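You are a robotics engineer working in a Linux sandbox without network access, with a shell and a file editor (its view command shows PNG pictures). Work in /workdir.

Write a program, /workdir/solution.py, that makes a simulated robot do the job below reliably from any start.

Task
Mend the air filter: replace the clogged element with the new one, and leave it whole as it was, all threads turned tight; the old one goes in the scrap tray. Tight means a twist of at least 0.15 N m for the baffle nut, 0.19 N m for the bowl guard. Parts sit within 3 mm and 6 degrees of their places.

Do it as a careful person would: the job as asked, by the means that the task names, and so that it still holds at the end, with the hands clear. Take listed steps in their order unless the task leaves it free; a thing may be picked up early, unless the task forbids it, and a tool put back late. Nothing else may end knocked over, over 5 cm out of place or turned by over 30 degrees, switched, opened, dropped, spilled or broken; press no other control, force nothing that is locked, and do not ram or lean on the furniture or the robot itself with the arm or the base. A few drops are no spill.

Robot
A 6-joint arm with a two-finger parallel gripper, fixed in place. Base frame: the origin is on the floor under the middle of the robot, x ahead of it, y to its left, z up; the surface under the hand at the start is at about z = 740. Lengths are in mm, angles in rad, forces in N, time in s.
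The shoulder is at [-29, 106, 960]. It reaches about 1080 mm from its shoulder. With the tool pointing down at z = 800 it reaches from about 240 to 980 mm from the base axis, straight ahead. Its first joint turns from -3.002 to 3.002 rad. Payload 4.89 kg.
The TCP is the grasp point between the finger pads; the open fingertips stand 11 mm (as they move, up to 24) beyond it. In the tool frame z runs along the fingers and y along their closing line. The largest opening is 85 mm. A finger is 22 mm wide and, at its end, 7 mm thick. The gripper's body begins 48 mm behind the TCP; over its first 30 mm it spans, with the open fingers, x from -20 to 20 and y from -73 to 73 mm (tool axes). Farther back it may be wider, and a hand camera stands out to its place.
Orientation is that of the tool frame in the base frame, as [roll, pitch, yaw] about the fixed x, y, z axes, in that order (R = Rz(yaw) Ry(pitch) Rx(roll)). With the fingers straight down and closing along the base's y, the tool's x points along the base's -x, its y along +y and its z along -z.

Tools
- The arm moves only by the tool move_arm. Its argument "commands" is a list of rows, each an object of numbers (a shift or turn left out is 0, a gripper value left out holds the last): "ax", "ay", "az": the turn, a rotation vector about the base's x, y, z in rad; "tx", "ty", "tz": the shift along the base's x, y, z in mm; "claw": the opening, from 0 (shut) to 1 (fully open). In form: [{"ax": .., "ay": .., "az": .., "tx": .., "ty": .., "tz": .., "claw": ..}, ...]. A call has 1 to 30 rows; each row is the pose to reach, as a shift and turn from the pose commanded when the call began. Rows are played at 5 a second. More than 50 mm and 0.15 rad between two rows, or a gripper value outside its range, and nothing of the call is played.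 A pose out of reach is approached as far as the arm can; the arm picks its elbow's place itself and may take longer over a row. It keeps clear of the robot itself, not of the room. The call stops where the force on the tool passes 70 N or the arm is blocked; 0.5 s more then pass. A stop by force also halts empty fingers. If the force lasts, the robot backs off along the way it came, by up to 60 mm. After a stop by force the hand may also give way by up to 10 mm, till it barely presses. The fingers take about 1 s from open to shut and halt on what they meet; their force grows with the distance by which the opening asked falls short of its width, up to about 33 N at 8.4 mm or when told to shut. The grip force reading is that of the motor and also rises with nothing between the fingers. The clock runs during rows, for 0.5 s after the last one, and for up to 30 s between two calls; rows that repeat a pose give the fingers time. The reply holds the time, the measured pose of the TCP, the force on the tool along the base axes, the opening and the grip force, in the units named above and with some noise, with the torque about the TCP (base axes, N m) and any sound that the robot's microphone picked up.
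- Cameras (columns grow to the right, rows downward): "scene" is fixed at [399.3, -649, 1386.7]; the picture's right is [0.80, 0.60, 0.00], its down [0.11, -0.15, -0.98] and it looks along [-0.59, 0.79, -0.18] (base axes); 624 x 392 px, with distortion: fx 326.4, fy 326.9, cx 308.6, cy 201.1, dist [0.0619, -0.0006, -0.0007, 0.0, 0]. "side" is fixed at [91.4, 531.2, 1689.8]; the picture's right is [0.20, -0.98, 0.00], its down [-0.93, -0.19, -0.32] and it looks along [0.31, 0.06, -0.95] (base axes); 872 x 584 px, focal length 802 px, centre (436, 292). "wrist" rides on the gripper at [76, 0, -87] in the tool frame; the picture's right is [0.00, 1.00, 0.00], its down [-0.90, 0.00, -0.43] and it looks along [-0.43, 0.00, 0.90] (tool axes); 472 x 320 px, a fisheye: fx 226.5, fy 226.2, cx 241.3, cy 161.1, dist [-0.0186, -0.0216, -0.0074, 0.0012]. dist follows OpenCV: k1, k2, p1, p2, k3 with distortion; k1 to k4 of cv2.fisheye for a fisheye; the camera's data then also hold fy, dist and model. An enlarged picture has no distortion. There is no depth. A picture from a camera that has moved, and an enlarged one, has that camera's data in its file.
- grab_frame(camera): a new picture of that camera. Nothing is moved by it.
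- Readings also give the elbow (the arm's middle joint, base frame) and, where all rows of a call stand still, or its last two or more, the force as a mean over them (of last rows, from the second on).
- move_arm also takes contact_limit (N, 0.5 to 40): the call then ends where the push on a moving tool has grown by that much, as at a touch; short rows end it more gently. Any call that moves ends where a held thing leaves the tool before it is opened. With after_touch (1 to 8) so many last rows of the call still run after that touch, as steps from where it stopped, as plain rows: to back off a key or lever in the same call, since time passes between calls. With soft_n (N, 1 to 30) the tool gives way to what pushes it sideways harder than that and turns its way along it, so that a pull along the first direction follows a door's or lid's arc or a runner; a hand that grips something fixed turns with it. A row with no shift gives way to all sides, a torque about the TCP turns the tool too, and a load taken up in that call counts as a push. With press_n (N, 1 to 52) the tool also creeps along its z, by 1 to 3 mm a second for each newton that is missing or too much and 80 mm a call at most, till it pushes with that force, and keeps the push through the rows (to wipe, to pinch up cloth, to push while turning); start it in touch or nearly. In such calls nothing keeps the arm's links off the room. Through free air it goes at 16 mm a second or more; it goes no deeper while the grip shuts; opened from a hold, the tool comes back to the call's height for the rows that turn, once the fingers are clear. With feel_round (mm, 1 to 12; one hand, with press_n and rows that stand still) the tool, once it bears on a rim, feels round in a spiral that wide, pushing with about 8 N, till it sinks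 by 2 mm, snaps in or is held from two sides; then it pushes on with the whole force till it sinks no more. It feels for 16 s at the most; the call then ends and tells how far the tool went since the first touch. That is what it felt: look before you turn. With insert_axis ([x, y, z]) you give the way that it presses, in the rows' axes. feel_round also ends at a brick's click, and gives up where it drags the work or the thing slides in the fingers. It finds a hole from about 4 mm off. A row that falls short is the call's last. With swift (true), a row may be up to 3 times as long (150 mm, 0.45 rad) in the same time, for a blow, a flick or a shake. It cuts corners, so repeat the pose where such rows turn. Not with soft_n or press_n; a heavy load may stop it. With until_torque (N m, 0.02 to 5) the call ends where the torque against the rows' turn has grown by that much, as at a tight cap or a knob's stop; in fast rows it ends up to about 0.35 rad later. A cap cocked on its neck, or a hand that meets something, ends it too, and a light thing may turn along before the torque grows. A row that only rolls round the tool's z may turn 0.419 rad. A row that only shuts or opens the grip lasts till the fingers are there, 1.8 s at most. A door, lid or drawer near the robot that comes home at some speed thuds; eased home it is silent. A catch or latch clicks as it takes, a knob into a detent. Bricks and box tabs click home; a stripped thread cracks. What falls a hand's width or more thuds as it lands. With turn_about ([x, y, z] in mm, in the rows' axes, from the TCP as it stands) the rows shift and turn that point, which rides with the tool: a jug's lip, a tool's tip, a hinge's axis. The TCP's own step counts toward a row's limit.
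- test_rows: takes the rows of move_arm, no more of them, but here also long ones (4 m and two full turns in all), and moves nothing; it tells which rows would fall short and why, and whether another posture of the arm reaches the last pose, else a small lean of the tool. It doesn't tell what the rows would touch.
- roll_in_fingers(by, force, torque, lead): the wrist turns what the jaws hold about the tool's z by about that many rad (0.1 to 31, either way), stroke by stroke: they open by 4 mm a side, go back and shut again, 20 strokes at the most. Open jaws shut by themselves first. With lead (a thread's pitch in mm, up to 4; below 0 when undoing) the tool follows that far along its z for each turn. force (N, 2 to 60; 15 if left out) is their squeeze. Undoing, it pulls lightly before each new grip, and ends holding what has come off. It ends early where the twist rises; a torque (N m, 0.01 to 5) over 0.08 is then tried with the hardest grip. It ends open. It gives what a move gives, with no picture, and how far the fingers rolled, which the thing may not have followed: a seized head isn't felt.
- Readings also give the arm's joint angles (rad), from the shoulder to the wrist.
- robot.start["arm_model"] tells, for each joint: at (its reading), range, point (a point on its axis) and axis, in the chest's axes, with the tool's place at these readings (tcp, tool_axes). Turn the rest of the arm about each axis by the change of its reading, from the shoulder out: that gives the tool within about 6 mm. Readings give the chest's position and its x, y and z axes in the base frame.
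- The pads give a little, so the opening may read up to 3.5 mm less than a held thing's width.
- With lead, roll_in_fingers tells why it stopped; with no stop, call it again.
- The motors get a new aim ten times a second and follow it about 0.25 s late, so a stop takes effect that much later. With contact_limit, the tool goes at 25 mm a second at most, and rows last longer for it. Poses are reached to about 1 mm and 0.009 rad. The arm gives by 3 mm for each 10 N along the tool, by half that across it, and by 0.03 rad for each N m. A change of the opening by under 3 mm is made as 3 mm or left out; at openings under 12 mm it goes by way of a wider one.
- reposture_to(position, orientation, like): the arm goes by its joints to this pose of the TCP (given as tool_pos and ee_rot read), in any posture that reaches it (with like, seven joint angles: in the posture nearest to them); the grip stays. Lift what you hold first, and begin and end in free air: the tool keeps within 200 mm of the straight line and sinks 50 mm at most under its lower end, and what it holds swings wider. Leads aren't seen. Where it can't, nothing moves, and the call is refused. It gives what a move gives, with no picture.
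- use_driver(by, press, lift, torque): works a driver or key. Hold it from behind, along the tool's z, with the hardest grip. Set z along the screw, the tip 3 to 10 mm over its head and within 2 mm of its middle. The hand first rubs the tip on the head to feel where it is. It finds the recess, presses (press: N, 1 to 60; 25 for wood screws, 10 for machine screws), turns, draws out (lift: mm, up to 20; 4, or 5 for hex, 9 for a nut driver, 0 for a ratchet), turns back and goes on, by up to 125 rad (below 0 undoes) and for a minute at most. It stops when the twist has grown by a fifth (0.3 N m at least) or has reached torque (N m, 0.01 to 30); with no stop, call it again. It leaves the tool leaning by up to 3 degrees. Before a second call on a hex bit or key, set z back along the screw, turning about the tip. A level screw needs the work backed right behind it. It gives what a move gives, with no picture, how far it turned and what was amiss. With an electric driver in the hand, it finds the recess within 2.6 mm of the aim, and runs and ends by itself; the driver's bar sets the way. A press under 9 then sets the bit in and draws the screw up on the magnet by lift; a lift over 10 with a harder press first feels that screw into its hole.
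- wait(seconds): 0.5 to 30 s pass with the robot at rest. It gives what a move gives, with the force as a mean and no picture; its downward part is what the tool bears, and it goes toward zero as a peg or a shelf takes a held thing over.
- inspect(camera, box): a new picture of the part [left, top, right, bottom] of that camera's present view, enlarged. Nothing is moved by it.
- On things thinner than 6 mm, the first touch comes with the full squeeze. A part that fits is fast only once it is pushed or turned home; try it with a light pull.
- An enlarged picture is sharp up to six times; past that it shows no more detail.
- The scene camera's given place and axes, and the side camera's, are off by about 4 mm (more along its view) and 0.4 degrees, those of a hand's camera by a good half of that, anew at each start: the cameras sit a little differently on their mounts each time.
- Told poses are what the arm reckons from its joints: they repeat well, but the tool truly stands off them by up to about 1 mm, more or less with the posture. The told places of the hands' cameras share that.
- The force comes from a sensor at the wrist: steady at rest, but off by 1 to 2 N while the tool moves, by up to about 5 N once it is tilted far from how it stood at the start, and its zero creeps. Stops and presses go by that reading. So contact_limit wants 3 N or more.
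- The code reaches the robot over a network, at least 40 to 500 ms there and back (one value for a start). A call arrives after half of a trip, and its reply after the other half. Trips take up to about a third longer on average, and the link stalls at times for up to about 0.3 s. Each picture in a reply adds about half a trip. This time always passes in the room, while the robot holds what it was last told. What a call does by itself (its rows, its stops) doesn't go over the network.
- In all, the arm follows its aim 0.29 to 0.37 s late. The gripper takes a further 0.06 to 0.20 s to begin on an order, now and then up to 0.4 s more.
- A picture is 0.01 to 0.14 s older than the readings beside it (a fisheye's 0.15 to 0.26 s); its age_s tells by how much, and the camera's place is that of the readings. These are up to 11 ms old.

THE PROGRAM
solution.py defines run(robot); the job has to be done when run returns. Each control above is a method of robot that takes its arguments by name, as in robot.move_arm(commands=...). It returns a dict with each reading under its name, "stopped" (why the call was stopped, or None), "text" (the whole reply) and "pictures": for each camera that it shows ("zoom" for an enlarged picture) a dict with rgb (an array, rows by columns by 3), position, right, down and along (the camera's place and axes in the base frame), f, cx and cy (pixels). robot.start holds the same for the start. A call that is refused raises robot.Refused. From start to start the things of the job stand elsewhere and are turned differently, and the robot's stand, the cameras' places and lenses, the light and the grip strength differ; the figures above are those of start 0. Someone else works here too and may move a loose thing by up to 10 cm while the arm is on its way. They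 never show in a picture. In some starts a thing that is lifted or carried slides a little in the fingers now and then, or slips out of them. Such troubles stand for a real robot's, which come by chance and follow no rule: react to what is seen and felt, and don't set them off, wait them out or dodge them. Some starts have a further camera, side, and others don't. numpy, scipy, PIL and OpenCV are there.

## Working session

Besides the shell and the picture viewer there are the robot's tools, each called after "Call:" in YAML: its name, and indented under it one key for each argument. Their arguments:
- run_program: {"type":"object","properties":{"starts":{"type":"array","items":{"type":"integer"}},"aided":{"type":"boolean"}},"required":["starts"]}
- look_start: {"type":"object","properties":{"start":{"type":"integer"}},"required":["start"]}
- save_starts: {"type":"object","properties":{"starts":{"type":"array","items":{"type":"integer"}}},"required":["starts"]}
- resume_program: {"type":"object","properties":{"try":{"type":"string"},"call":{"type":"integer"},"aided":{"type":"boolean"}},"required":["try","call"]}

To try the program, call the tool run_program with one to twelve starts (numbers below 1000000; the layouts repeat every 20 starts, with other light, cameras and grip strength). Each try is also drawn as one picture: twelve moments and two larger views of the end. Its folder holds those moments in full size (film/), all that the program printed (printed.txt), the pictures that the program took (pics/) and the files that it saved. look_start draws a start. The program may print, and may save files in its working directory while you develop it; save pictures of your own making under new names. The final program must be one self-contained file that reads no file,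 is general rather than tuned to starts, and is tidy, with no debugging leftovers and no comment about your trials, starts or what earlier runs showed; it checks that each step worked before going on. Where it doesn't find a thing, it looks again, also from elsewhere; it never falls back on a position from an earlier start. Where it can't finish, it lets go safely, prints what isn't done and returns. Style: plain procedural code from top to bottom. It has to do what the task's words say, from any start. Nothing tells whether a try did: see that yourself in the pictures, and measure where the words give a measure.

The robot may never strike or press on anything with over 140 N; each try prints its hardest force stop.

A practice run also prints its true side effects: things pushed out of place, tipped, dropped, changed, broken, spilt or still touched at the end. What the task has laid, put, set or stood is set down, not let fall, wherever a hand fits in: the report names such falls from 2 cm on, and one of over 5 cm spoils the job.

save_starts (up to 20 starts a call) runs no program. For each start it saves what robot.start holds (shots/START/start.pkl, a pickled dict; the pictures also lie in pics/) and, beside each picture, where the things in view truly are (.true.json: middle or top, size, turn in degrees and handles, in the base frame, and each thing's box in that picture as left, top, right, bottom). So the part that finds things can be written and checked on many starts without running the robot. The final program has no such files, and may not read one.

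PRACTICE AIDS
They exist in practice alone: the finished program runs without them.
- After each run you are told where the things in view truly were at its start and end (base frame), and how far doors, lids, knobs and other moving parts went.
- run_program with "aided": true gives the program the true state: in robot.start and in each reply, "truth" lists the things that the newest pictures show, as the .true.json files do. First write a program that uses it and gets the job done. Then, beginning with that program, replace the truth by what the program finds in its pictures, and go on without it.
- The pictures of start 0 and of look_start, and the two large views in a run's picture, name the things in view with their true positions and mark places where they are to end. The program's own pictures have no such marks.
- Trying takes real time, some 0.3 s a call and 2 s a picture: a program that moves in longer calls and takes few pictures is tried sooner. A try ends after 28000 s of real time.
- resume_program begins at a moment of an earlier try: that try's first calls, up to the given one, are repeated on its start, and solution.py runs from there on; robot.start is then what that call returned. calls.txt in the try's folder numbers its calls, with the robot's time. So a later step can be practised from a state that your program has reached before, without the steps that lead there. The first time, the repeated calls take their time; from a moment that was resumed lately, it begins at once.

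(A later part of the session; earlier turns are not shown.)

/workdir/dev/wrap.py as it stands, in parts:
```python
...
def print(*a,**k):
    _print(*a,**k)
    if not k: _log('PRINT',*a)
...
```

Call:
run_program:
  starts: [160,161,162,163,164,165,166,167,168,169,170,171]
  aided: true

```text
start 160: the program ran to its end; ended at 1243 s after 259 calls; force stops 0; side effects: none; picture: runs/024_start160/film.png
truly, at the start (base frame, mm): swirl ring middle [357.0, 680.0, 788.0], turned -90.0 degrees; new element middle [506.0, 685.0, 757.0], turned 58.0 degrees; filter bowl middle [357.0, 680.0, 822.0], turned -90.0 degrees; bowl guard middle [357.0, 680.0, 817.0], turned -90.0 degrees; clogged element middle [357.0, 680.0, 809.0], turned -90.0 degrees; filter scrap top [370.0, 546.0, 744.0], turned -105.0 degrees
truly, at the end (base frame, mm): swirl ring middle [357.0, 680.0, 788.0], turned -90.0 degrees; new element middle [357.0, 680.0, 809.0], turned 83.0 degrees; filter bowl middle [357.0, 680.0, 822.0], turned -82.0 degrees; baffle nut middle [357.0, 680.0, 834.0], turned 48.0 degrees; bowl guard middle [357.0, 680.0, 817.0], turned 96.0 degrees; clogged element middle [371.0, 545.0, 761.0], turned -97.0 degrees; filter scrap top [370.0, 546.0, 744.0], turned -105.0 degrees; scrap tray middle [370.0, 546.0, 755.0], turned -105.0 degrees; air filter leaflet middle [652.0, 685.0, 873.0], turned -86.0 degrees; solenoid coil middle [377.0, 963.0, 754.0], turned -90.0 degrees; solenoid coil middle [452.0, 963.0, 754.0], turned -90.0 degrees; solenoid coil middle [492.0, 1053.0, 754.0], turned -90.0 degrees
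DROP bowl guard over the filter going up foot at 98
take off the bowl guard: the bowl guard has slipped out of the fingers
DROP filter bowl over the filter going up foot at 97
take off the bowl: the filter bowl has slipped out of the fingers
DROP baffle nut over the filter going up foot at 103
take off the baffle nut: the baffle nut has slipped out of the fingers
DROP baffle nut over the filter going down foot at 110
screw on the baffle nut: the baffle nut has slipped out of the fingers
The filter is mended.

start 161: the program ran to its end; ended at 789 s after 193 calls; force stops 0; side effects: none; picture: runs/024_start161/film.png
truly, at the start (base frame, mm): swirl ring middle [357.0, 730.0, 788.0], turned -90.0 degrees; new element middle [428.0, 658.0, 757.0], turned -64.0 degrees; filter bowl middle [357.0, 730.0, 822.0], turned -90.0 degrees; bowl guard middle [357.0, 730.0, 817.0], turned -90.0 degrees; clogged element middle [357.0, 730.0, 809.0], turned -90.0 degrees; filter scrap top [284.0, 591.0, 744.0], turned -115.0 degrees; scrap tray middle [284.0, 591.0, 755.0], turned -115.0 degrees
truly, at the end (base frame, mm): swirl ring middle [357.0, 730.0, 788.0], turned -90.0 degrees; new element middle [357.0, 729.0, 809.0], turned -3.0 degrees; filter bowl middle [180.0, 662.0, 778.0], turned -83.0 degrees; baffle nut middle [357.0, 730.0, 840.0], turned -81.0 degrees; bowl guard middle [256.0, 732.0, 779.0], turned -82.0 degrees; clogged element middle [286.0, 590.0, 761.0], turned -89.0 degrees; filter scrap top [284.0, 591.0, 744.0], turned -115.0 degrees; scrap tray middle [284.0, 591.0, 755.0], turned -115.0 degrees; air filter leaflet middle [617.0, 742.0, 873.0], turned -105.0 degrees; solenoid coil middle [377.0, 1013.0, 754.0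], turned -90.0 degrees; solenoid coil middle [452.0, 1013.0, 754.0], turned -90.0 degrees; solenoid coil middle [492.0, 1103.0, 754.0], turned -90.0 degrees
DROP filter bowl over the filter going up foot at 104
take off the bowl: the filter bowl has slipped out of the fingers
DROP filter bowl over the bench going down foot at 22
take off the bowl: the filter bowl has slipped out of the fingers
DROP clogged element over the bench going down foot at 19
scrap the clogged element: the clogged element has slipped out of the fingers
DROP baffle nut over the filter going down foot at 105
screw on the baffle nut: the baffle nut has slipped out of the fingers
screw on the baffle nut: the baffle nut has not come off its thread
screw on the baffle nut: the baffle nut has not come off its thread
screw on the baffle nut: the baffle nut has not come off its thread
screw on the baffle nut: the baffle nut has not come off its thread
Not done: screw on the baffle nut; put on the bowl; screw on the bowl guard

start 162: the program ran to its end; ended at 1098 s after 249 calls; force stops 0; side effects: none; picture: runs/024_start162/film.png
truly, at the start (base frame, mm): swirl ring middle [357.0, 780.0, 788.0], turned -90.0 degrees; new element middle [274.0, 762.0, 757.0], turned -89.0 degrees; filter bowl middle [357.0, 780.0, 822.0], turned -90.0 degrees; baffle nut middle [357.0, 780.0, 834.0], turned -90.0 degrees; bowl guard middle [357.0, 780.0, 817.0], turned -90.0 degrees; clogged element middle [357.0, 780.0, 809.0], turned -90.0 degrees; filter scrap top [297.0, 653.0, 744.0], turned -115.0 degrees; blue cloth middle [483.0, 209.0, 762.0], its own corners [[404.0, 268.0, 756.0], [462.0, 205.0, 741.0], [422.0, 150.0, 760.0], [570.0, 273.0, 741.0]], 26% lying open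; sealant stick middle [455.0, -5.0, 774.0], turned -82.0 degrees; oil bottle middle [530.0, -40.0, 787.0], turned -82.0 degrees; seal jar middle [375.0, -40.0, 768.0], turned -82.0 degrees
truly, at the end (base frame, mm): swirl ring middle [357.0, 780.0, 788.0], turned -90.0 degrees; new element middle [357.0, 780.0, 809.0], turned -148.0 degrees; filter bowl middle [357.0, 780.0, 822.0], turned -89.0 degrees; baffle nut middle [357.0, 780.0, 834.0], turned 76.0 degrees; bowl guard middle [357.0, 780.0, 817.0], turned -56.0 degrees; clogged element middle [297.0, 653.0, 761.0], turned -89.0 degrees; filter scrap top [297.0, 653.0, 744.0], turned -115.0 degrees; scrap tray middle [297.0, 653.0, 755.0], turned -115.0 degrees; air filter leaflet middle [646.0, 823.0, 873.0], turned -77.0 degrees; solenoid coil middle [377.0, 1063.0, 754.0], turned -90.0 degrees; solenoid coil middle [452.0, 1063.0, 754.0], turned -90.0 degrees; solenoid coil middle [492.0, 1153.0, 754.0], turned -90.0 degrees
DROP filter bowl over the filter going up foot at 65
take off the bowl: the filter bowl has slipped out of the fingers
DROP baffle nut over the filter going up foot at 108
take off the baffle nut: the baffle nut has slipped out of the fingers
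DROP new element over the bench going up foot at 51
put on the new element: the new element has slipped out of the fingers
DROP bowl guard over the filter going down foot at 105
screw on the bowl guard: the bowl guard has slipped out of the fingers
The filter is mended.

start 163: the program ran to its end; ended at 942 s after 224 calls; force stops 0; side effects: none; picture: runs/024_start163/film.png
truly, at the start (base frame, mm): swirl ring middle [630.0, -407.0, 788.0], turned -180.0 degrees; new element middle [781.0, -400.0, 757.0], turned -106.0 degrees; filter bowl middle [630.0, -407.0, 822.0], turned 180.0 degrees; bowl guard middle [630.0, -407.0, 817.0], turned 180.0 degrees; clogged element middle [630.0, -407.0, 809.0], turned -180.0 degrees; filter scrap top [459.0, -414.0, 744.0], turned 162.0 degrees
truly, at the end (base frame, mm): swirl ring middle [630.0, -407.0, 788.0], turned -180.0 degrees; new element middle [629.0, -407.0, 809.0], turned -103.0 degrees; filter bowl middle [630.0, -407.0, 822.0], turned 177.0 degrees; baffle nut middle [630.0, -407.0, 834.0], turned -47.0 degrees; bowl guard middle [630.0, -407.0, 817.0], turned -176.0 degrees; clogged element middle [458.0, -414.0, 761.0], turned 169.0 degrees; filter scrap top [459.0, -414.0, 744.0], turned 162.0 degrees; scrap tray middle [459.0, -414.0, 755.0], turned 162.0 degrees; air filter leaflet middle [640.0, -673.0, 873.0], turned -174.0 degrees; solenoid coil middle [913.0, -427.0, 754.0], turned -180.0 degrees; solenoid coil middle [913.0, -502.0, 754.0], turned -180.0 degrees; solenoid coil middle [1003.0, -542.0, 754.0], turned -180.0 degrees
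DROP baffle nut over the filter going up foot at 110
take off the baffle nut: the baffle nut has slipped out of the fingers
DROP new element over the filter going down foot at 110
put on the new element: the new element has slipped out of the fingers
DROP filter bowl over the filter going down foot at 100
put on the bowl: the filter bowl has slipped out of the fingers
The filter is mended.

start 164: the program ran to its end; ended at 1029 s after 243 calls; force stops 0; side effects: none; picture: runs/024_start164/film.png
truly, at the start (base frame, mm): swirl ring middle [407.0, 730.0, 788.0], turned -90.0 degrees; new element middle [486.0, 753.0, 757.0], turned 125.0 degrees; filter bowl middle [407.0, 730.0, 822.0], turned -90.0 degrees; bowl guard middle [407.0, 730.0, 817.0], turned -90.0 degrees; clogged element middle [407.0, 730.0, 809.0], turned -90.0 degrees; filter scrap top [438.0, 596.0, 744.0], turned -77.0 degrees
truly, at the end (base frame, mm): swirl ring middle [407.0, 730.0, 788.0], turned -90.0 degrees; new element middle [407.0, 730.0, 809.0], turned 159.0 degrees; filter bowl middle [407.0, 730.0, 822.0], turned -88.0 degrees; baffle nut middle [407.0, 730.0, 834.0], turned -107.0 degrees; bowl guard middle [407.0, 730.0, 823.0], turned -89.0 degrees; clogged element middle [438.0, 596.0, 761.0], turned -98.0 degrees; filter scrap top [438.0, 596.0, 744.0], turned -77.0 degrees; scrap tray middle [438.0, 596.0, 755.0], turned -77.0 degrees; air filter leaflet middle [701.0, 725.0, 873.0], turned -87.0 degrees; solenoid coil middle [427.0, 1013.0, 754.0], turned -90.0 degrees; solenoid coil middle [502.0, 1013.0, 754.0], turned -90.0 degrees; solenoid coil middle [542.0, 1103.0, 754.0], turned -90.0 degrees
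DROP new element over the bench going up foot at 25
put on the new element: the new element has slipped out of the fingers
DROP filter bowl over the filter going down foot at 99
put on the bowl: the filter bowl has slipped out of the fingers
DROP bowl guard over the filter going down foot at 74
screw on the bowl guard: the bowl guard has slipped out of the fingers
screw on the bowl guard: the bowl guard has not come off its thread
screw on the bowl guard: the bowl guard has not come off its thread
screw on the bowl guard: the bowl guard has not come off its thread
screw on the bowl guard: the bowl guard has not come off its thread
Not done: screw on the bowl guard

start 165: the program ran to its end; ended at 1008 s after 233 calls; force stops 0; side effects: none; picture: runs/024_start165/film.png
truly, at the start (base frame, mm): swirl ring middle [357.0, 630.0, 788.0], turned -90.0 degrees; new element middle [388.0, 797.0, 757.0], turned 93.0 degrees; filter bowl middle [357.0, 630.0, 822.0], turned -90.0 degrees; bowl guard middle [357.0, 630.0, 817.0], turned -90.0 degrees; clogged element middle [357.0, 630.0, 809.0], turned -90.0 degrees; filter scrap top [390.0, 466.0, 744.0], turned -118.0 degrees; blue cloth middle [483.0, 59.0, 762.0], its own corners [[404.0, 118.0, 756.0], [462.0, 55.0, 741.0], [422.0, 0.0, 760.0], [570.0, 123.0, 741.0]], 26% lying open; scrap tray middle [390.0, 466.0, 755.0], turned -118.0 degrees
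truly, at the end (base frame, mm): swirl ring middle [357.0, 630.0, 788.0], turned -90.0 degrees; new element middle [356.0, 630.0, 809.0], turned 87.0 degrees; filter bowl middle [357.0, 630.0, 822.0], turned -89.0 degrees; baffle nut middle [357.0, 630.0, 834.0], turned 31.0 degrees; bowl guard middle [357.0, 630.0, 817.0], turned 55.0 degrees; clogged element middle [391.0, 464.0, 761.0], turned -103.0 degrees; filter scrap top [390.0, 466.0, 744.0], turned -118.0 degrees; scrap tray middle [390.0, 466.0, 755.0], turned -118.0 degrees; air filter leaflet middle [663.0, 613.0, 873.0], turned -83.0 degrees; solenoid coil middle [377.0, 913.0, 754.0], turned -90.0 degrees; solenoid coil middle [452.0, 913.0, 754.0], turned -90.0 degrees; solenoid coil middle [492.0, 1003.0, 754.0], turned -90.0 degrees
DROP bowl guard over the filter going up foot at 68
take off the bowl guard: the bowl guard has slipped out of the fingers
DROP bowl guard over the bench going down foot at 55
take off the bowl guard: the bowl guard has slipped out of the fingers
DROP baffle nut over the filter going up foot at 103
take off the baffle nut: the baffle nut has slipped out of the fingers
The filter is mended.

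start 166: the program ran to its end; ended at 1129 s after 233 calls; force stops 0; side effects: none; picture: runs/024_start166/film.png
truly, at the start (base frame, mm): swirl ring middle [357.0, 680.0, 788.0], turned -90.0 degrees; new element middle [238.0, 705.0, 757.0], turned -154.0 degrees; filter bowl middle [357.0, 680.0, 822.0], turned -90.0 degrees; bowl guard middle [357.0, 680.0, 817.0], turned -90.0 degrees; clogged element middle [357.0, 680.0, 809.0], turned -90.0 degrees; filter scrap top [364.0, 499.0, 744.0], turned -83.0 degrees; scrap tray middle [364.0, 499.0, 755.0], turned -83.0 degrees
truly, at the end (base frame, mm): swirl ring middle [357.0, 680.0, 788.0], turned -90.0 degrees; new element middle [357.0, 679.0, 809.0], turned -163.0 degrees; filter bowl middle [357.0, 680.0, 822.0], turned -90.0 degrees; baffle nut middle [357.0, 680.0, 834.0], turned 135.0 degrees; bowl guard middle [357.0, 680.0, 817.0], turned -85.0 degrees; clogged element middle [365.0, 499.0, 761.0], turned -99.0 degrees; filter scrap top [364.0, 499.0, 744.0], turned -83.0 degrees; air filter leaflet middle [591.0, 671.0, 873.0], turned -82.0 degrees; scrap tray middle [364.0, 499.0, 755.0], turned -83.0 degrees; solenoid coil middle [377.0, 963.0, 754.0], turned -90.0 degrees; solenoid coil middle [452.0, 963.0, 754.0], turned -90.0 degrees; solenoid coil middle [492.0, 1053.0, 754.0], turned -90.0 degrees
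DROP bowl guard over the bench going down foot at 20
take off the bowl guard: the bowl guard has slipped out of the fingers
DROP baffle nut over the filter going down foot at 100
screw on the baffle nut: the baffle nut has slipped out of the fingers
screw on the baffle nut: the baffle nut has not come off its thread
screw on the baffle nut: the baffle nut has not come off its thread
screw on the baffle nut: the baffle nut has not come off its thread
The filter is mended.

start 167: the program ran to its end; ended at 1018 s after 227 calls; force stops 0; side effects: none; picture: runs/024_start167/film.png
truly, at the start (base frame, mm): swirl ring middle [407.0, 630.0, 788.0], turned -90.0 degrees; new element middle [494.0, 701.0, 757.0], turned 160.0 degrees; filter bowl middle [407.0, 630.0, 822.0], turned -90.0 degrees; bowl guard middle [407.0, 630.0, 817.0], turned -90.0 degrees; clogged element middle [407.0, 630.0, 809.0], turned -90.0 degrees; filter scrap top [457.0, 481.0, 744.0], turned -85.0 degrees; scrap tray middle [457.0, 481.0, 755.0], turned -85.0 degrees
truly, at the end (base frame, mm): swirl ring middle [407.0, 630.0, 788.0], turned -90.0 degrees; new element middle [407.0, 631.0, 809.0], turned 164.0 degrees; filter bowl middle [407.0, 630.0, 822.0], turned -89.0 degrees; baffle nut middle [407.0, 630.0, 834.0], turned -116.0 degrees; bowl guard middle [407.0, 630.0, 817.0], turned -41.0 degrees; clogged element middle [458.0, 481.0, 761.0], turned -107.0 degrees; filter scrap top [457.0, 481.0, 744.0], turned -85.0 degrees; scrap tray middle [457.0, 481.0, 755.0], turned -85.0 degrees; air filter leaflet middle [646.0, 607.0, 873.0], turned -94.0 degrees; solenoid coil middle [427.0, 913.0, 754.0], turned -90.0 degrees; solenoid coil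 middle [502.0, 913.0, 754.0], turned -90.0 degrees; solenoid coil middle [542.0, 1003.0, 754.0], turned -90.0 degrees
DROP bowl guard over the bench going down foot at 23
take off the bowl guard: the bowl guard has slipped out of the fingers
DROP clogged element over the filter going up foot at 65
scrap the clogged element: the clogged element has slipped out of the fingers
DROP bowl guard over the filter going down foot at 56
screw on the bowl guard: the bowl guard has slipped out of the fingers
The filter is mended.

start 168: the program ran to its end; ended at 1090 s after 233 calls; force stops 0; side effects: none; picture: runs/024_start168/film.png
truly, at the start (base frame, mm): swirl ring middle [407.0, 730.0, 788.0], turned -90.0 degrees; new element middle [462.0, 840.0, 757.0], turned 110.0 degrees; filter bowl middle [407.0, 730.0, 822.0], turned -90.0 degrees; bowl guard middle [407.0, 730.0, 817.0], turned -90.0 degrees; clogged element middle [407.0, 730.0, 809.0], turned -90.0 degrees; filter scrap top [345.0, 594.0, 744.0], turned -79.0 degrees; scrap tray middle [345.0, 594.0, 755.0], turned -79.0 degrees
truly, at the end (base frame, mm): swirl ring middle [407.0, 730.0, 788.0], turned -90.0 degrees; new element middle [407.0, 731.0, 809.0], turned 132.0 degrees; filter bowl middle [408.0, 730.0, 822.0], turned -89.0 degrees; baffle nut middle [407.0, 730.0, 834.0], turned -60.0 degrees; bowl guard middle [407.0, 730.0, 817.0], turned -85.0 degrees; clogged element middle [345.0, 593.0, 761.0], turned -93.0 degrees; filter scrap top [345.0, 594.0, 744.0], turned -79.0 degrees; scrap tray middle [345.0, 594.0, 755.0], turned -79.0 degrees; air filter leaflet middle [656.0, 725.0, 873.0], turned -81.0 degrees; solenoid coil middle [427.0, 1013.0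, 754.0], turned -90.0 degrees; solenoid coil middle [502.0, 1013.0, 754.0], turned -90.0 degrees; solenoid coil middle [542.0, 1103.0, 754.0], turned -90.0 degrees
DROP filter bowl over the filter going up foot at 114
take off the bowl: the filter bowl has slipped out of the fingers
DROP baffle nut over the filter going down foot at 104
screw on the baffle nut: the baffle nut has slipped out of the fingers
DROP filter bowl over the filter going down foot at 114
put on the bowl: the filter bowl has slipped out of the fingers
The filter is mended.

start 169: the program ran to its end; ended at 986 s after 224 calls; force stops 0; side effects: none; picture: runs/024_start169/film.png
truly, at the start (base frame, mm): swirl ring middle [357.0, 780.0, 788.0], turned -90.0 degrees; new element middle [433.0, 730.0, 757.0], turned 110.0 degrees; filter bowl middle [357.0, 780.0, 822.0], turned -90.0 degrees; bowl guard middle [357.0, 780.0, 817.0], turned -90.0 degrees; clogged element middle [357.0, 780.0, 809.0], turned -90.0 degrees; filter scrap top [385.0, 603.0, 744.0], turned -87.0 degrees; blue cloth middle [483.0, 209.0, 762.0], its own corners [[404.0, 268.0, 756.0], [462.0, 205.0, 741.0], [422.0, 150.0, 760.0], [570.0, 273.0, 741.0]], 26% lying open; sealant stick middle [455.0, -5.0, 774.0], turned -82.0 degrees
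truly, at the end (base frame, mm): swirl ring middle [357.0, 780.0, 788.0], turned -90.0 degrees; new element middle [357.0, 780.0, 809.0], turned 158.0 degrees; filter bowl middle [357.0, 780.0, 822.0], turned -90.0 degrees; baffle nut middle [357.0, 780.0, 834.0], turned 62.0 degrees; bowl guard middle [357.0, 780.0, 817.0], turned -89.0 degrees; clogged element middle [385.0, 603.0, 761.0], turned -83.0 degrees; filter scrap top [385.0, 603.0, 744.0], turned -87.0 degrees; scrap tray middle [385.0, 603.0, 755.0], turned -87.0 degrees; air filter leaflet middle [631.0, 774.0, 873.0], turned -86.0 degrees; solenoid coil middle [377.0, 1063.0, 754.0], turned -90.0 degrees; solenoid coil middle [452.0, 1063.0, 754.0], turned -90.0 degrees; solenoid coil middle [492.0, 1153.0, 754.0], turned -90.0 degrees
DROP baffle nut over the filter going up foot at 100
take off the baffle nut: the baffle nut has slipped out of the fingers
DROP clogged element over the filter going up foot at 99
scrap the clogged element: the clogged element has slipped out of the fingers
DROP new element over the filter going down foot at 74
put on the new element: the new element has slipped out of the fingers
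DROP filter bowl over the filter going down foot at 98
put on the bowl: the filter bowl has slipped out of the fingers
The filter is mended.

start 170: the program ran to its end; ended at 962 s after 242 calls; force stops 0; side effects: none; picture: runs/024_start170/film.png
truly, at the start (base frame, mm): swirl ring middle [357.0, 630.0, 788.0], turned -90.0 degrees; new element middle [295.0, 511.0, 757.0], turned 160.0 degrees; filter bowl middle [357.0, 630.0, 822.0], turned -90.0 degrees; bowl guard middle [357.0, 630.0, 817.0], turned -90.0 degrees; clogged element middle [357.0, 630.0, 809.0], turned -90.0 degrees; filter scrap top [428.0, 767.0, 744.0], turned -73.0 degrees; scrap tray middle [428.0, 767.0, 755.0], turned -73.0 degrees
truly, at the end (base frame, mm): swirl ring middle [357.0, 630.0, 788.0], turned -90.0 degrees; new element middle [358.0, 630.0, 809.0], turned 162.0 degrees; filter bowl middle [357.0, 630.0, 822.0], turned -85.0 degrees; baffle nut middle [357.0, 630.0, 834.0], turned -111.0 degrees; bowl guard middle [357.0, 630.0, 817.0], turned -71.0 degrees; clogged element middle [429.0, 766.0, 761.0], turned -91.0 degrees; filter scrap top [428.0, 767.0, 744.0], turned -73.0 degrees; scrap tray middle [428.0, 767.0, 755.0], turned -73.0 degrees; air filter leaflet middle [658.0, 652.0, 873.0], turned -86.0 degrees; solenoid coil middle [377.0, 913.0, 754.0], turned -90.0 degrees; solenoid coil middle [452.0, 913.0, 754.0], turned -90.0 degrees; solenoid coil middle [492.0, 1003.0, 754.0], turned -90.0 degrees
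DROP bowl guard over the bench going down foot at 34
take off the bowl guard: the bowl guard has slipped out of the fingers
DROP filter bowl over the filter going up foot at 82
take off the bowl: the filter bowl has slipped out of the fingers
DROP new element over the filter going down foot at 77
put on the new element: the new element has slipped out of the fingers
DROP filter bowl over the bench going up foot at 30
put on the bowl: the filter bowl has slipped out of the fingers
The filter is mended.

start 171: the program ran to its end; ended at 1004 s after 249 calls; force stops 0; side effects: none; picture: runs/024_start171/film.png
truly, at the start (base frame, mm): swirl ring middle [357.0, 630.0, 788.0], turned -90.0 degrees; new element middle [466.0, 561.0, 757.0], turned -158.0 degrees; filter bowl middle [357.0, 630.0, 822.0], turned -90.0 degrees; bowl guard middle [357.0, 630.0, 817.0], turned -90.0 degrees; clogged element middle [357.0, 630.0, 809.0], turned -90.0 degrees; filter scrap top [333.0, 461.0, 744.0], turned -93.0 degrees
truly, at the end (base frame, mm): swirl ring middle [357.0, 630.0, 788.0], turned -90.0 degrees; new element middle [356.0, 630.0, 809.0], turned 176.0 degrees; filter bowl middle [357.0, 631.0, 822.0], turned -89.0 degrees; baffle nut middle [357.0, 630.0, 834.0], turned -111.0 degrees; bowl guard middle [357.0, 630.0, 817.0], turned 59.0 degrees; clogged element middle [333.0, 461.0, 761.0], turned -98.0 degrees; filter scrap top [333.0, 461.0, 744.0], turned -93.0 degrees; scrap tray middle [333.0, 461.0, 755.0], turned -93.0 degrees; air filter leaflet middle [640.0, 661.0, 873.0], turned -95.0 degrees; solenoid coil middle [377.0, 913.0, 754.0], turned -90.0 degrees; solenoid coil middle [452.0, 913.0, 754.0], turned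 -90.0 degrees; solenoid coil middle [492.0, 1003.0, 754.0], turned -90.0 degrees
DROP bowl guard over the filter going up foot at 104
take off the bowl guard: the bowl guard has slipped out of the fingers
DROP new element over the bench going up foot at 32
put on the new element: the new element has slipped out of the fingers
DROP filter bowl over the bench going up foot at 31
put on the bowl: the filter bowl has slipped out of the fingers
The filter is mended.
```

```bash
cd /workdir; grep -A32 "DROP baffle nut" runs/024_start161/log.txt | cut -c1-330; echo; grep -A16 "DROP bowl guard" runs/024_start164/log.txt | cut -c1-330;  echo; grep -A60 "DROP baffle nut" runs/024_start166/log.txt | grep -E "roll|SEE" | cut -c1-330; echo;  grep -A30 "DROP baffle nut" runs/024_start168/log.txt | grep -E "roll|SEE" | cut -c1-330; echo; grep -A30 "DROP baffle nut over the filter going up" runs/024_start16[0235]/log.txt | grep -E "roll|SEE" | cut -c1-330
```

```text
 595.1 PRINT DROP baffle nut over the filter going down foot at 105
 597.2 #161 move move<lower_onto_filter<put_on {'n': 5, 'claw': 0.3729411764705882} [356.5, 729.5, 875.0] [-3.141, -0.004, -1.955] F [0.5, -0.4, 0.4] Tz 0.02 gap 31.5  
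 598.5 #162 move move<lower_onto_filter<put_on {'n': 3, 'tz': 45} [356.6, 729.5, 919.7] [-3.141, -0.002, -1.955] F [0.2, -0.8, -0.2] Tz -0.01 gap 31.5  
 600.1 #163 move set_claw<move<lower_onto_filter {'n': 1, 'claw': 0} [356.6, 729.5, 919.7] [-3.141, -0.002, -1.953] F [0.4, -0.2, -0.1] Tz -0.01 gap 0.0  
 600.1 PRINT screw on the baffle nut: the baffle nut has slipped out of the fingers
 601.4 #164 move set_claw<free_the_hand<run {'n': 1, 'claw': 0.1} [356.6, 729.5, 919.6] [-3.141, -0.002, -1.953] F [0.3, -0.7, -0.4] Tz -0.01 gap 8.1  
 602.7 #165 move move<move<free_the_hand {'n': 3, 'miss': [-0.2, -0.1, 0.2]} [356.4, 729.4, 930.2] [-3.141, -0.002, -1.953] F [0.0, -0.5, -0.4] Tz -0.01 gap 8.1  
 604.1 #166 move move<move<travel {'n': 3, 'miss': [-0.5, 0.6, 0.0]} [356.5, 730.6, 902.0] [-3.141, -0.002, -1.953] F [-0.3, -0.1, 0.4] Tz 0.02 gap 8.1  
 604.1    SEE044 measure<on_filter<put_on baffle nut OK [357.3 730.  831.7] d [ 0.3 -0.   1.7] m [0.72 0.84 0.91] err [ 0.3 -0.  -0.3]
 605.9 #168 move set_claw<reach_down<lift_off {'n': 1, 'claw': 0.55} [356.5, 730.6, 902.1] [3.142, -0.002, -1.962] F [0.1, -0.5, 0.1] Tz 0.02 gap 46.7  
 608.8 #169 move move<move<reach_down {'contact_limit': 6, 'n': 11, 'miss': [0.1, 0.0, -0.1]} [357.4, 730.0, 861.1] [3.142, -0.002, -1.962] F [0.3, -0.8, 1.0] Tz 0.01 gap 46.7  
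 646.6 #170 roll roll<lift_off<put_on {'by': -30, 'lead': -1, 'force': 40} [357.4, 730.8, 861.5] [3.138, -0.004, -1.934] F [0.4, 0.0, 1.0] Tz 0.01 gap 36.1 {'fingers rolled': -2.478} STOP it turns too hard, or the strokes slip, at about 0.58 N m
 646.6 PRINT screw on the baffle nut: the baffle nut has not come off its thread
 647.7 #171 move set_claw<free_the_hand<run {'n': 1, 'claw': 0.5247058823529412} [357.4, 730.8, 861.5] [3.138, -0.004, -1.934] F [1.0, -0.2, 0.3] Tz 0.01 gap 45.3  
 649.2 #172 move move<move<free_the_hand {'n': 4, 'miss': [0.1, 0.2, -0.3]} [357.5, 731.0, 929.7] [3.138, -0.004, -1.934] F [0.3, 0.4, 0.0] Tz 0.0 gap 45.3  
 650.6 #173 move move<move<travel {'n': 3, 'miss': [0.1, -0.1, -0.1]} [357.1, 729.9, 901.9] [3.138, -0.002, -1.951] F [-0.2, -0.4, 0.8] Tz 0.01 gap 45.3  
 650.6    SEE045 measure<on_filter<put_on baffle nut OK [356.9 729.9 832. ] d [-0.1 -0.1  2. ] m [0.86 0.84 0.91] err [-0.1 -0.1  0. ]
 652.5 #175 move set_claw<reach_down<lift_off {'n': 1, 'claw': 0.55} [357.0, 729.8, 902.0] [3.138, -0.002, -1.951] F [-0.2, -0.4, 1.0] Tz 0.0 gap 48.1  
 655.4 #176 move move<move<reach_down {'contact_limit': 6, 'n': 11, 'miss': [-0.1, -0.1, -0.1]} [356.8, 729.8, 861.4] [3.138, -0.002, -1.951] F [0.1, -0.4, 0.8] Tz 0.01 gap 48.1  
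 693.1 #177 roll roll<lift_off<put_on {'by': -30, 'lead': -1, 'force': 40} [356.9, 730.0, 861.9] [-3.142, -0.003, -1.932] F [0.5, 0.1, 0.6] Tz 0.01 gap 35.2 {'fingers rolled': -2.478} STOP it turns too hard, or the strokes slip, at about 0.56 N m
 693.1 PRINT screw on the baffle nut: the baffle nut has not come off its thread
 694.4 #178 move set_claw<free_the_hand<run {'n': 1, 'claw': 0.5141176470588236} [356.9, 730.0, 861.9] [-3.142, -0.003, -1.932] F [0.4, -0.2, 0.2] Tz 0.01 gap 43.9  
 695.9 #179 move move<move<free_the_hand {'n': 4, 'miss': [0.1, 0.5, 0.1]} [357.0, 730.5, 930.1] [-3.142, -0.003, -1.932] F [0.4, -0.9, -0.1] Tz -0.01 gap 43.9  
 697.3 #180 move move<move<travel {'n': 3, 'miss': [-0.2, 0.2, -0.1]} [356.8, 730.2, 901.9] [3.14, 0.0, -1.957] F [0.6, -0.5, 1.9] Tz 0.01 gap 43.9  
 697.3    SEE046 measure<on_filter<put_on baffle nut OK [357.2 730.  831.8] d [ 0.1 -0.   1.8] m [0.86 0.85 0.91] err [ 0.2  0.  -0.2]
 698.5 #182 move set_claw<reach_down<lift_off {'n': 1, 'claw': 0.55} [356.8, 730.2, 902.0] [3.14, 0.0, -1.957] F [0.5, -0.4, 1.6] Tz 0.0 gap 47.1  
 701.5 #183 move move<move<reach_down {'contact_limit': 6, 'n': 11, 'miss': [-0.2, 0.3, 0.4]} [357.0, 730.3, 861.7] [3.14, 0.0, -1.957] F [0.4, -0.9, 0.6] Tz 0.01 gap 47.1  
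 739.2 #184 roll roll<lift_off<put_on {'by': -30, 'lead': -1, 'force': 40} [357.1, 730.1, 861.5] [3.141, 0.002, -1.936] F [0.7, -0.3, 0.4] Tz 0.01 gap 35.2 {'fingers rolled': -2.478} STOP it turns too hard, or the strokes slip, at about 0.57 N m
 739.2 PRINT screw on the baffle nut: the baffle nut has not come off its thread
 740.3 #185 move set_claw<free_the_hand<run {'n': 1, 'claw': 0.5141176470588236} [357.1, 730.1, 861.5] [3.14, 0.002, -1.936] F [0.5, -0.1, 0.5] Tz 0.01 gap 43.9  
 741.8 #186 move move<move<free_the_hand {'n': 4, 'miss': [-0.4, -0.2, 0.3]} [356.7, 729.9, 930.3] [3.141, 0.002, -1.936] F [0.3, -0.6, -0.3] Tz -0.01 gap 43.9  
 743.2 #187 move move<move<travel {'n': 3, 'miss': [-0.3, -0.2, -0.5]} [356.7, 729.8, 901.5] [3.14, -0.002, -1.96] F [-0.4, -0.2, 0.3] Tz 0.01 gap 43.9  
 743.2    SEE047 measure<on_filter<put_on baffle nut OK [356.9 729.8 832.2] d [-0.2 -0.3  2.2] m [0.85 0.84 0.91] err [-0.1 -0.2  0.2]

 909.4 PRINT DROP bowl guard over the filter going down foot at 74
 911.6 #211 move move<lower_onto_filter<put_on {'n': 5, 'claw': 0.6505882352941176} [407.3, 730.2, 886.3] [-3.139, 0.0, -2.021] F [-0.7, -1.3, 0.1] Tz -0.01 gap 56.1  
 913.2 #212 move move<lower_onto_filter<put_on {'n': 3, 'tz': 45} [407.4, 730.0, 931.1] [-3.139, 0.002, -2.021] F [-1.2, -0.4, -0.7] Tz -0.02 gap 56.1  
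 915.2 #213 move set_claw<move<lower_onto_filter {'n': 1, 'claw': 0} [407.5, 730.0, 931.0] [-3.139, 0.0, -2.021] F [-1.0, -0.7, -0.7] Tz -0.03 gap 0.0  
 915.2 PRINT screw on the bowl guard: the bowl guard has slipped out of the fingers
 917.4 #214 move set_claw<free_the_hand<run {'n': 1, 'claw': 0.1} [407.5, 730.0, 931.0] [-3.139, 0.0, -2.021] F [-1.0, -0.3, -0.7] Tz -0.03 gap 7.9  
 919.0 #215 move move<move<free_the_hand {'n': 3, 'miss': [0.0, 0.0, 0.0]} [407.5, 730.0, 931.0] [-3.139, 0.0, -2.021] F [-1.1, -0.2, -0.8] Tz -0.03 gap 7.9  
 920.6 #216 move move<move<travel {'n': 3, 'miss': [-0.1, 0.2, 0.5]} [407.1, 730.4, 916.5] [-3.14, 0.0, -2.013] F [0.3, 0.5, 0.6] Tz -0.02 gap 7.9  
 920.6    SEE054 measure<on_filter<put_on bowl guard OK [407.  730.2 783.4] d [-0.2 -0.   1.4] m [0.49 0.82 0.83] err [-0.   0.2 -0.6]
 923.5 #218 move set_claw<reach_down<lift_off {'n': 1, 'claw': 0.9} [407.1, 730.4, 916.6] [-3.14, 0.0, -2.013] F [0.0, 0.1, 0.9] Tz -0.02 gap 76.3  
 927.6 #219 move move<move<reach_down {'contact_limit': 6, 'n': 15, 'miss': [-0.1, -0.0, 0.5]} [406.9, 730.2, 855.9] [-3.14, 0.0, -2.013] F [-0.1, -0.5, 0.4] Tz -0.02 gap 76.3  
 942.9 #220 roll roll<lift_off<put_on {'by': -30, 'lead': -2, 'force': 40} [407.6, 730.0, 856.5] [3.14, 0.002, -1.754] F [-0.6, -1.3, -0.7] Tz -0.02 gap 70.0 {'fingers rolled': -0.192} STOP it turns too hard, or the strokes slip, at about 1.25 N m
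 942.9 PRINT screw on the bowl guard: the bowl guard has not come off its thread
 944.5 #221 move set_claw<free_the_hand<run {'n': 1, 'claw': 0.9235294117647058} [407.6, 730.0, 856.4] [3.14, 0.002, -1.754] F [-0.8, -1.4, -1.1] Tz -0.02 gap 78.8  
 946.5 #222 move move<move<free_the_hand {'n': 5, 'miss': [-0.2, 0.0, 0.0]} [407.4, 730.0, 930.0] [3.14, 0.002, -1.754] F [-0.1, -0.6, -0.6] Tz -0.02 gap 78.8  
 948.6 #223 move move<move<travel {'n': 5, 'miss': [-0.0, 0.5, -0.1]} [407.2, 730.7, 915.9] [3.14, 0.002, -2.01] F [-0.6, -0.7, 0.1] Tz -0.02 gap 78.8  
 948.6    SEE055 measure<on_filter<put_on bowl guard OK [407.2 730.1 783.9] d [-0.  -0.2  1.9] m [0.77 0.83 0.83] err [ 0.2  0.1 -0.1]

 572.9    SEE039 measure<on_filter<put_on baffle nut OK [357.5 679.7 831.1] d [0.1 0.3 1.1] m [0.7  0.87 0.91] err [ 0.5 -0.3 -0.9]
 626.9 #153 roll roll<lift_off<put_on {'by': -30, 'lead': -1, 'force': 40} [356.9, 680.3, 861.2] [-3.136, 0.002, -1.639] F [-0.3, -0.4, 0.4] Tz -0.03 gap 33.7 {'fingers rolled': -2.74} STOP it turns too hard, or the strokes slip, at about 0.71 N m
 631.5    SEE040 measure<on_filter<put_on baffle nut OK [357.2 679.7 831.4] d [-0.2  0.3  1.4] m [0.85 0.85 0.9 ] err [ 0.2 -0.3 -0.6]
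 685.4 #160 roll roll<lift_off<put_on {'by': -30, 'lead': -1, 'force': 40} [357.1, 679.8, 861.3] [3.14, -0.009, -1.677] F [0.0, -0.7, 0.4] Tz -0.04 gap 33.7 {'fingers rolled': -2.74} STOP it turns too hard, or the strokes slip, at about 0.69 N m
 690.0    SEE041 measure<on_filter<put_on baffle nut OK [357.4 679.7 831.3] d [-0.   0.2  1.3] m [0.86 0.86 0.9 ] err [ 0.4 -0.3 -0.7]
 741.4 #167 roll roll<lift_off<put_on {'by': -30, 'lead': -1, 'force': 40} [357.2, 679.8, 861.6] [3.138, 0.002, -1.669] F [-0.2, -0.8, 0.5] Tz -0.02 gap 33.7 {'fingers rolled': -2.74} STOP it turns too hard, or the strokes slip, at about 0.70 N m
 746.3    SEE042 measure<on_filter<put_on baffle nut OK [357.3 679.7 831.3] d [-0.1  0.3  1.3] m [0.85 0.87 0.9 ] err [ 0.3 -0.3 -0.7]
 782.6 #174 roll roll<lift_off<put_on {'by': -30, 'lead': -1, 'force': 40} [356.6, 680.1, 866.5] [-3.14, 0.007, 0.474] F [-0.1, -0.4, 0.2] Tz -0.02 gap 22.0 {'fingers rolled': -5.603} STOP it has come off its thread and is still held
 791.6    SEE043 measure<lower_onto_filter<put_on baffle nut OK [358.6 680.  853. ] d [0.8 0.2 0. ] m [0.76 0.65 0.84] err [ 0.6 -0.  -2. ]
 861.0 #182 roll roll<put_on<run {'by': 30, 'lead': 1, 'force': 15, 'torque': 0.25} [356.9, 679.4, 859.3] [3.133, 0.003, 1.503] F [0.0, -0.7, 0.9] Tz -0.02 gap 34.4 {'fingers rolled': 18.5} 
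 923.0 #183 roll roll<put_on<run {'by': 30, 'lead': 1, 'force': 15, 'torque': 0.25} [357.4, 680.0, 858.1] [-3.127, -0.002, 1.503] F [0.0, -0.5, 0.3] Tz -0.01 gap 34.4 {'fingers rolled': 15.708} 
 967.7 #184 roll roll<put_on<run {'by': 30, 'lead': 1, 'force': 15, 'torque': 0.25} [357.3, 679.9, 857.1] [3.124, -0.012, -1.953] F [-0.3, -0.6, 0.5] Tz -0.02 gap 34.4 {'fingers rolled': 6.301} STOP the twist at the wrist rose to the torque asked for
 971.7    SEE044 measure<on_filter<put_on baffle nut OK [357.6 679.8 825.6] d [ 0.2  0.4 -4.4] m [0.84 0.78 0.91] err [ 0.6 -0.2 -0.4]
 981.3    SEE046 measure<pick_up<fetch filter bowl OK [282.1 779.9 740. ] d [ 0.1 -0.1  0. ] m [0.62 0.82 0.72] err [ 0.1 -0.1  0. ]

 674.7    SEE038 measure<on_filter<put_on baffle nut OK [407.  729.8 831.6] d [-0.  -0.1  1.6] m [0.79 0.86 0.91] err [ 0.  -0.2 -0.4]
 712.9 #167 roll roll<lift_off<put_on {'by': -30, 'lead': -1, 'force': 40} [407.2, 730.2, 867.0] [3.133, 0.006, 0.52] F [0.3, 0.4, 0.3] Tz -0.01 gap 23.0 {'fingers rolled': -5.603} STOP it has come off its thread and is still held
 723.4    SEE039 measure<lower_onto_filter<put_on baffle nut OK [407.6 730.  852.2] d [ 0.1 -0.  -0.6] m [0.82 0.63 0.85] err [ 0.6 -0.  -0.8]
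 795.8 #175 roll roll<put_on<run {'by': 30, 'lead': 1, 'force': 15, 'torque': 0.25} [406.7, 729.7, 858.4] [3.135, 0.003, 1.491] F [0.1, 0.8, 0.4] Tz -0.01 gap 34.6 {'fingers rolled': 18.5} 
 859.4 #176 roll roll<put_on<run {'by': 30, 'lead': 1, 'force': 15, 'torque': 0.25} [407.1, 730.3, 855.9] [-3.133, 0.012, 1.494] F [0.2, 0.9, 1.2] Tz -0.01 gap 34.6 {'fingers rolled': 15.708} 
 894.1 #177 roll roll<put_on<run {'by': 30, 'lead': 1, 'force': 15, 'torque': 0.25} [407.2, 730.4, 855.8] [-3.14, -0.014, -2.199] F [-0.3, 0.6, 1.0] Tz -0.01 gap 34.6 {'fingers rolled': 3.473} STOP the twist at the wrist rose to the torque asked for
 899.5    SEE040 measure<on_filter<put_on baffle nut OK [406.7 729.6 826. ] d [-0.3 -0.3 -4. ] m [0.86 0.77 0.92] err [-0.3 -0.4  0. ]

runs/024_start160/log.txt- 617.9    SEE026 measure<on_filter<take_off baffle nut OK [357.4 679.6 831.5] d [0.1 0.2 1.5] m [0.77 0.86 0.78] err [ 0.4 -0.4 -0.5]
runs/024_start160/log.txt- 666.2 #109 roll roll<lift_off<take_off {'by': -30, 'lead': -1, 'force': 40} [356.8, 679.6, 866.9] [3.14, -0.005, 0.47] F [0.8, -0.5, -0.5] Tz -0.01 gap 23.5 {'fingers rolled': -5.62} STOP it has come off its thread and is still held
runs/024_start160/log.txt- 689.9    SEE027 measure<take_off<run baffle nut OK [248.8 578.2 740. ] d [-0.2 -0.8  0. ] m [0.85 0.85 0.86] err [-0.2 -0.8  0. ]
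runs/024_start160/log.txt- 695.1    SEE028 measure<on_filter<scrap_old_element clogged element OK [357.2 679.8 792.3] d [-0.1  0.3 -3.7] m [0.75 0.63 0.84] err [ 0.2 -0.2  0.3]
runs/024_start162/log.txt- 497.5    SEE024 measure<on_filter<take_off baffle nut OK [355.8 779.8 832. ] d [-0.2 -0.5  2. ] m [0.73 0.85 0.8 ] err [-1.2 -0.2  0. ]
runs/024_start162/log.txt- 533.7 #93 roll roll<lift_off<take_off {'by': -30, 'lead': -1, 'force': 40} [356.4, 780.3, 867.0] [3.138, -0.003, 0.518] F [0.3, 0.1, -0.1] Tz -0.02 gap 22.3 {'fingers rolled': -5.603} STOP it has come off its thread and is still held
runs/024_start162/log.txt- 556.6    SEE025 measure<take_off<run baffle nut OK [416.6 606.1 740. ] d [-0.4  0.1  0. ] m [0.84 0.86 0.86] err [-1.4  0.1  0. ]
runs/024_start162/log.txt- 561.3    SEE026 measure<on_filter<scrap_old_element clogged element OK [355.7 779.8 792.5] d [-0.3 -0.4 -3.5] m [0.76 0.63 0.84] err [-1.3 -0.2  0.5]
runs/024_start163/log.txt- 449.7    SEE022 measure<on_filter<take_off baffle nut OK [ 629.7 -407.2  831.4] d [0.  0.  1.4] m [0.76 0.84 0.78] err [-0.3 -0.2 -0.6]
runs/024_start163/log.txt- 494.4 #81 roll roll<lift_off<take_off {'by': -30, 'lead': -1, 'force': 40} [630.3, -407.5, 866.1] [-3.14, 0.0, -1.248] F [0.6, -0.1, -0.4] Tz 0.0 gap 24.0 {'fingers rolled': -5.62} STOP it has come off its thread and is still held
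runs/024_start163/log.txt- 515.0    SEE023 measure<take_off<run baffle nut OK [ 545.7 -309.6  740. ] d [-0.3 -0.6  0. ] m [0.83 0.83 0.85] err [-0.3 -0.6  0. ]
runs/024_start163/log.txt- 518.6    SEE024 measure<on_filter<scrap_old_element clogged element OK [ 629.4 -407.   792.4] d [-0.3  0.2 -3.6] m [0.75 0.61 0.83] err [-0.6 -0.   0.4]
runs/024_start165/log.txt- 539.0    SEE038 measure<spot_part<look_round new element NO [250.9 643.4 740. ] d [-1.1  1.4  0. ] m [0.03 0.51 0.47] err [-137.1 -153.6    0. ]
runs/024_start165/log.txt- 539.0    SEE039 measure<spot_part<look_round new element NO [338.9 656.6 740. ] d [ 2.9 -3.4  0. ] m [0.47 0.14 0.14] err [ -49.1 -140.4    0. ]
runs/024_start165/log.txt- 539.0    SEE040 measure<spot_part<look_round new element NO [338.4 591.4 740. ] d [2.4 6.4 0. ] m [0.31 0.24 0.5 ] err [ -49.6 -205.6    0. ]
runs/024_start165/log.txt- 543.3    SEE041 measure<on_filter<take_off baffle nut OK [357.6 629.5 832.1] d [ 0.1 -0.3  2.1] m [0.65 0.84 0.78] err [ 0.6 -0.5  0.1]
runs/024_start165/log.txt- 588.8 #117 roll roll<lift_off<take_off {'by': -30, 'lead': -1, 'force': 40} [357.0, 630.1, 867.0] [3.141, -0.004, 0.433] F [0.0, 0.7, -0.5] Tz 0.0 gap 23.2 {'fingers rolled': -5.62} STOP it has come off its thread and is still held
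runs/024_start165/log.txt- 608.9    SEE042 measure<take_off<run baffle nut OK [272.9 722.9 740. ] d [-0.1 -0.1  0. ] m [0.83 0.86 0.84] err [-0.1 -0.1  0. ]
runs/024_start165/log.txt- 612.5    SEE043 measure<on_filter<scrap_old_element clogged element OK [357.5 629.7 792.8] d [ 0.  -0.1 -3.2] m [0.74 0.61 0.85] err [ 0.5 -0.3  0.8]
```

```bash
cd /workdir; cat > solution.py <<'E'
def show(tag,r):
    g=[t for t in r.get('truth',[]) if t['name'] in('bowl guard','baffle nut')]
    print(tag,r['tool_pos'],'gap',r['finger_gap'],'F',r['wrist_force'],r.get('fingers rolled'),r['stopped'],[(t['name'],t['centre'],t['tilt']) for t in g])
def run(robot):
    show('shut',robot.move_arm(commands=[dict(claw=0)]))
    show('pull',robot.move_arm(commands=[dict(tz=3*k) for k in range(1,8)],contact_limit=15))
    show('look',robot.move_arm(commands=[{}]))
E
sed -n 215,225p runs/024_start164/calls.txt | cut -c1-150;  sed -n 166,174p runs/024_start161/calls.txt | cut -c1-150
```

```text
215 919.0 s move_arm
216 920.6 s move_arm
217 921.0 s inspect
218 923.5 s move_arm
219 927.6 s move_arm
220 942.9 s roll_in_fingers
221 944.5 s move_arm
222 946.5 s move_arm
223 948.6 s move_arm
224 948.9 s inspect
225 951.1 s move_arm
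166 604.1 s move_arm
167 604.1 s inspect
168 605.9 s move_arm
169 608.8 s move_arm
170 646.6 s roll_in_fingers
171 647.7 s move_arm
172 649.2 s move_arm
173 650.6 s move_arm
174 650.7 s inspect
```

Call:
resume_program:
  try: "024_start164"
  call: 220
  aided: true

```text
start 164: the program ran to its end; ended at 949 s after 3 calls; force stops 0; side effects: filter guard is still touched; picture: runs/025_start164/film.png
truly, at the start (base frame, mm): swirl ring middle [407.0, 730.0, 788.0], turned -90.0 degrees; new element middle [486.0, 753.0, 757.0], turned 125.0 degrees; filter bowl middle [407.0, 730.0, 822.0], turned -90.0 degrees; bowl guard middle [407.0, 730.0, 817.0], turned -90.0 degrees; clogged element middle [407.0, 730.0, 809.0], turned -90.0 degrees; filter scrap top [438.0, 596.0, 744.0], turned -77.0 degrees
truly, at the end (base frame, mm): swirl ring middle [407.0, 730.0, 788.0], turned -90.0 degrees; new element middle [407.0, 730.0, 809.0], turned 159.0 degrees; filter bowl middle [407.0, 730.0, 822.0], turned -88.0 degrees; bowl guard middle [407.0, 730.0, 823.0], turned -90.0 degrees; clogged element middle [438.0, 596.0, 761.0], turned -98.0 degrees; filter scrap top [438.0, 596.0, 744.0], turned -77.0 degrees; scrap tray middle [438.0, 596.0, 755.0], turned -77.0 degrees; air filter leaflet middle [701.0, 725.0, 873.0], turned -87.0 degrees; solenoid coil middle [427.0, 1013.0, 754.0], turned -90.0 degrees; solenoid coil middle [502.0, 1013.0, 754.0], turned -90.0 degrees; solenoid coil middle [542.0, 1103.0, 754.0], turned -90.0 degrees; silencer middle [632.0, 1108.0, 769.0], turned -90.0 degrees
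shut [407.3, 730.0, 856.5] gap 47.3 F [-1.1, -1.1, -1.1] None None [('bowl guard', [407.0, 730.0, 823.0], 0)]
pull [407.3, 730.1, 856.5] gap 47.3 F [-2.3, -3.7, -1.3] None stopped in row 5: the force on the tool changed by as much as was asked; the commanded pose now lies on the row's line, as far along as the tool got [('bowl guard', [407.0, 730.0, 823.0], 0)]
look [407.3, 730.0, 856.5] gap 47.3 F [-1.0, -1.8, -1.3] None None [('bowl guard', [407.0, 730.0, 823.0], 0)]
```

Call:
resume_program:
  try: "024_start161"
  call: 170
  aided: true

```text
start 161: the program ran to its end; ended at 651 s after 3 calls; force stops 0; side effects: filter baffle is still touched; picture: runs/026_start161/film.png
truly, at the start (base frame, mm): swirl ring middle [357.0, 730.0, 788.0], turned -90.0 degrees; new element middle [428.0, 658.0, 757.0], turned -64.0 degrees; filter bowl middle [357.0, 730.0, 822.0], turned -90.0 degrees; bowl guard middle [357.0, 730.0, 817.0], turned -90.0 degrees; clogged element middle [357.0, 730.0, 809.0], turned -90.0 degrees; filter scrap top [284.0, 591.0, 744.0], turned -115.0 degrees; scrap tray middle [284.0, 591.0, 755.0], turned -115.0 degrees
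truly, at the end (base frame, mm): swirl ring middle [357.0, 730.0, 788.0], turned -90.0 degrees; new element middle [357.0, 729.0, 809.0], turned -3.0 degrees; filter bowl middle [180.0, 662.0, 778.0], turned -83.0 degrees; baffle nut middle [357.0, 730.0, 840.0], turned -81.0 degrees; bowl guard middle [256.0, 732.0, 779.0], turned -82.0 degrees; clogged element middle [286.0, 590.0, 761.0], turned -89.0 degrees; filter scrap top [284.0, 591.0, 744.0], turned -115.0 degrees; scrap tray middle [284.0, 591.0, 755.0], turned -115.0 degrees; air filter leaflet middle [617.0, 742.0, 873.0], turned -105.0 degrees; solenoid coil middle [377.0, 1013.0, 754.0], turned -90.0 degrees; solenoid coil middle [452.0, 1013.0, 754.0], turned -90.0 degrees; solenoid coil middle [492.0, 1103.0, 754.0], turned -90.0 degrees; silencer middle [582.0, 1108.0, 769.0], turned -90.0 degrees
shut [357.3, 730.8, 861.3] gap 23.2 F [0.6, -0.3, 0.4] None None [('bowl guard', [256.0, 732.0, 779.0], 0)]
pull [357.3, 730.8, 861.3] gap 23.2 F [1.1, -1.7, 0.7] None stopped in row 4: the force on the tool changed by as much as was asked; the commanded pose now lies on the row's line, as far along as the tool got [('bowl guard', [256.0, 732.0, 779.0], 0)]
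look [357.4, 730.8, 861.3] gap 23.2 F [0.4, -0.1, 0.6] None None [('bowl guard', [256.0, 732.0, 779.0], 0)]
```

```bash
cd /workdir; cat > solution.py <<'E'
def show(tag,r):
    g=[t for t in r.get('truth',[]) if t['name'] in('bowl guard','baffle nut')]
    print(tag,r['tool_pos'],'gap',r['finger_gap'],'F',r['wrist_force'],r.get('fingers rolled'),r['stopped'],[(t['name'],t['centre'],t['yaw']) for t in g])
def run(robot):
    p=2 if robot.start['finger_gap']>50 else 1
    show('fwd',robot.roll_in_fingers(by=7,lead=p,force=15,torque=.3))
    show('look',robot.move_arm(commands=[{}]))
    show('back',robot.roll_in_fingers(by=-30,lead=-p,force=40))
    show('look',robot.move_arm(commands=[{}]))
E
```

```text
(no output)
```

Call:
resume_program:
  try: "024_start164"
  call: 220
  aided: true

```text
start 164: the program ran to its end; ended at 1020 s after 4 calls; force stops 0; side effects: filter guard is still touched; picture: runs/027_start164/film.png
truly, at the start (base frame, mm): swirl ring middle [407.0, 730.0, 788.0], turned -90.0 degrees; new element middle [486.0, 753.0, 757.0], turned 125.0 degrees; filter bowl middle [407.0, 730.0, 822.0], turned -90.0 degrees; bowl guard middle [407.0, 730.0, 817.0], turned -90.0 degrees; clogged element middle [407.0, 730.0, 809.0], turned -90.0 degrees; filter scrap top [438.0, 596.0, 744.0], turned -77.0 degrees
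truly, at the end (base frame, mm): swirl ring middle [407.0, 730.0, 788.0], turned -90.0 degrees; new element middle [407.0, 730.0, 809.0], turned 159.0 degrees; filter bowl middle [407.0, 730.0, 822.0], turned -86.0 degrees; bowl guard middle [407.0, 729.0, 829.0], turned 39.0 degrees; clogged element middle [438.0, 596.0, 761.0], turned -98.0 degrees; filter scrap top [438.0, 596.0, 744.0], turned -77.0 degrees; scrap tray middle [438.0, 596.0, 755.0], turned -77.0 degrees; air filter leaflet middle [701.0, 725.0, 873.0], turned -87.0 degrees; solenoid coil middle [427.0, 1013.0, 754.0], turned -90.0 degrees; solenoid coil middle [502.0, 1013.0, 754.0], turned -90.0 degrees; solenoid coil middle [542.0, 1103.0, 754.0], turned -90.0 degrees
fwd [407.4, 730.0, 854.9] gap 70.0 F [-1.5, -0.7, 0.3] 6.999 None [('bowl guard', [407.0, 730.0, 821.0], -131.0)]
look [407.4, 730.0, 854.9] gap 70.0 F [-1.0, -0.3, 0.4] None None [('bowl guard', [407.0, 730.0, 821.0], -131.0)]
back [406.3, 728.9, 864.1] gap 47.3 F [-0.4, -1.1, -0.7] -9.25 it has come off its thread and is still held [('bowl guard', [407.0, 730.0, 829.0], 39.0)]
look [406.3, 728.9, 864.0] gap 47.3 F [-0.3, -1.2, -0.9] None None [('bowl guard', [407.0, 729.0, 829.0], 39.0)]
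```

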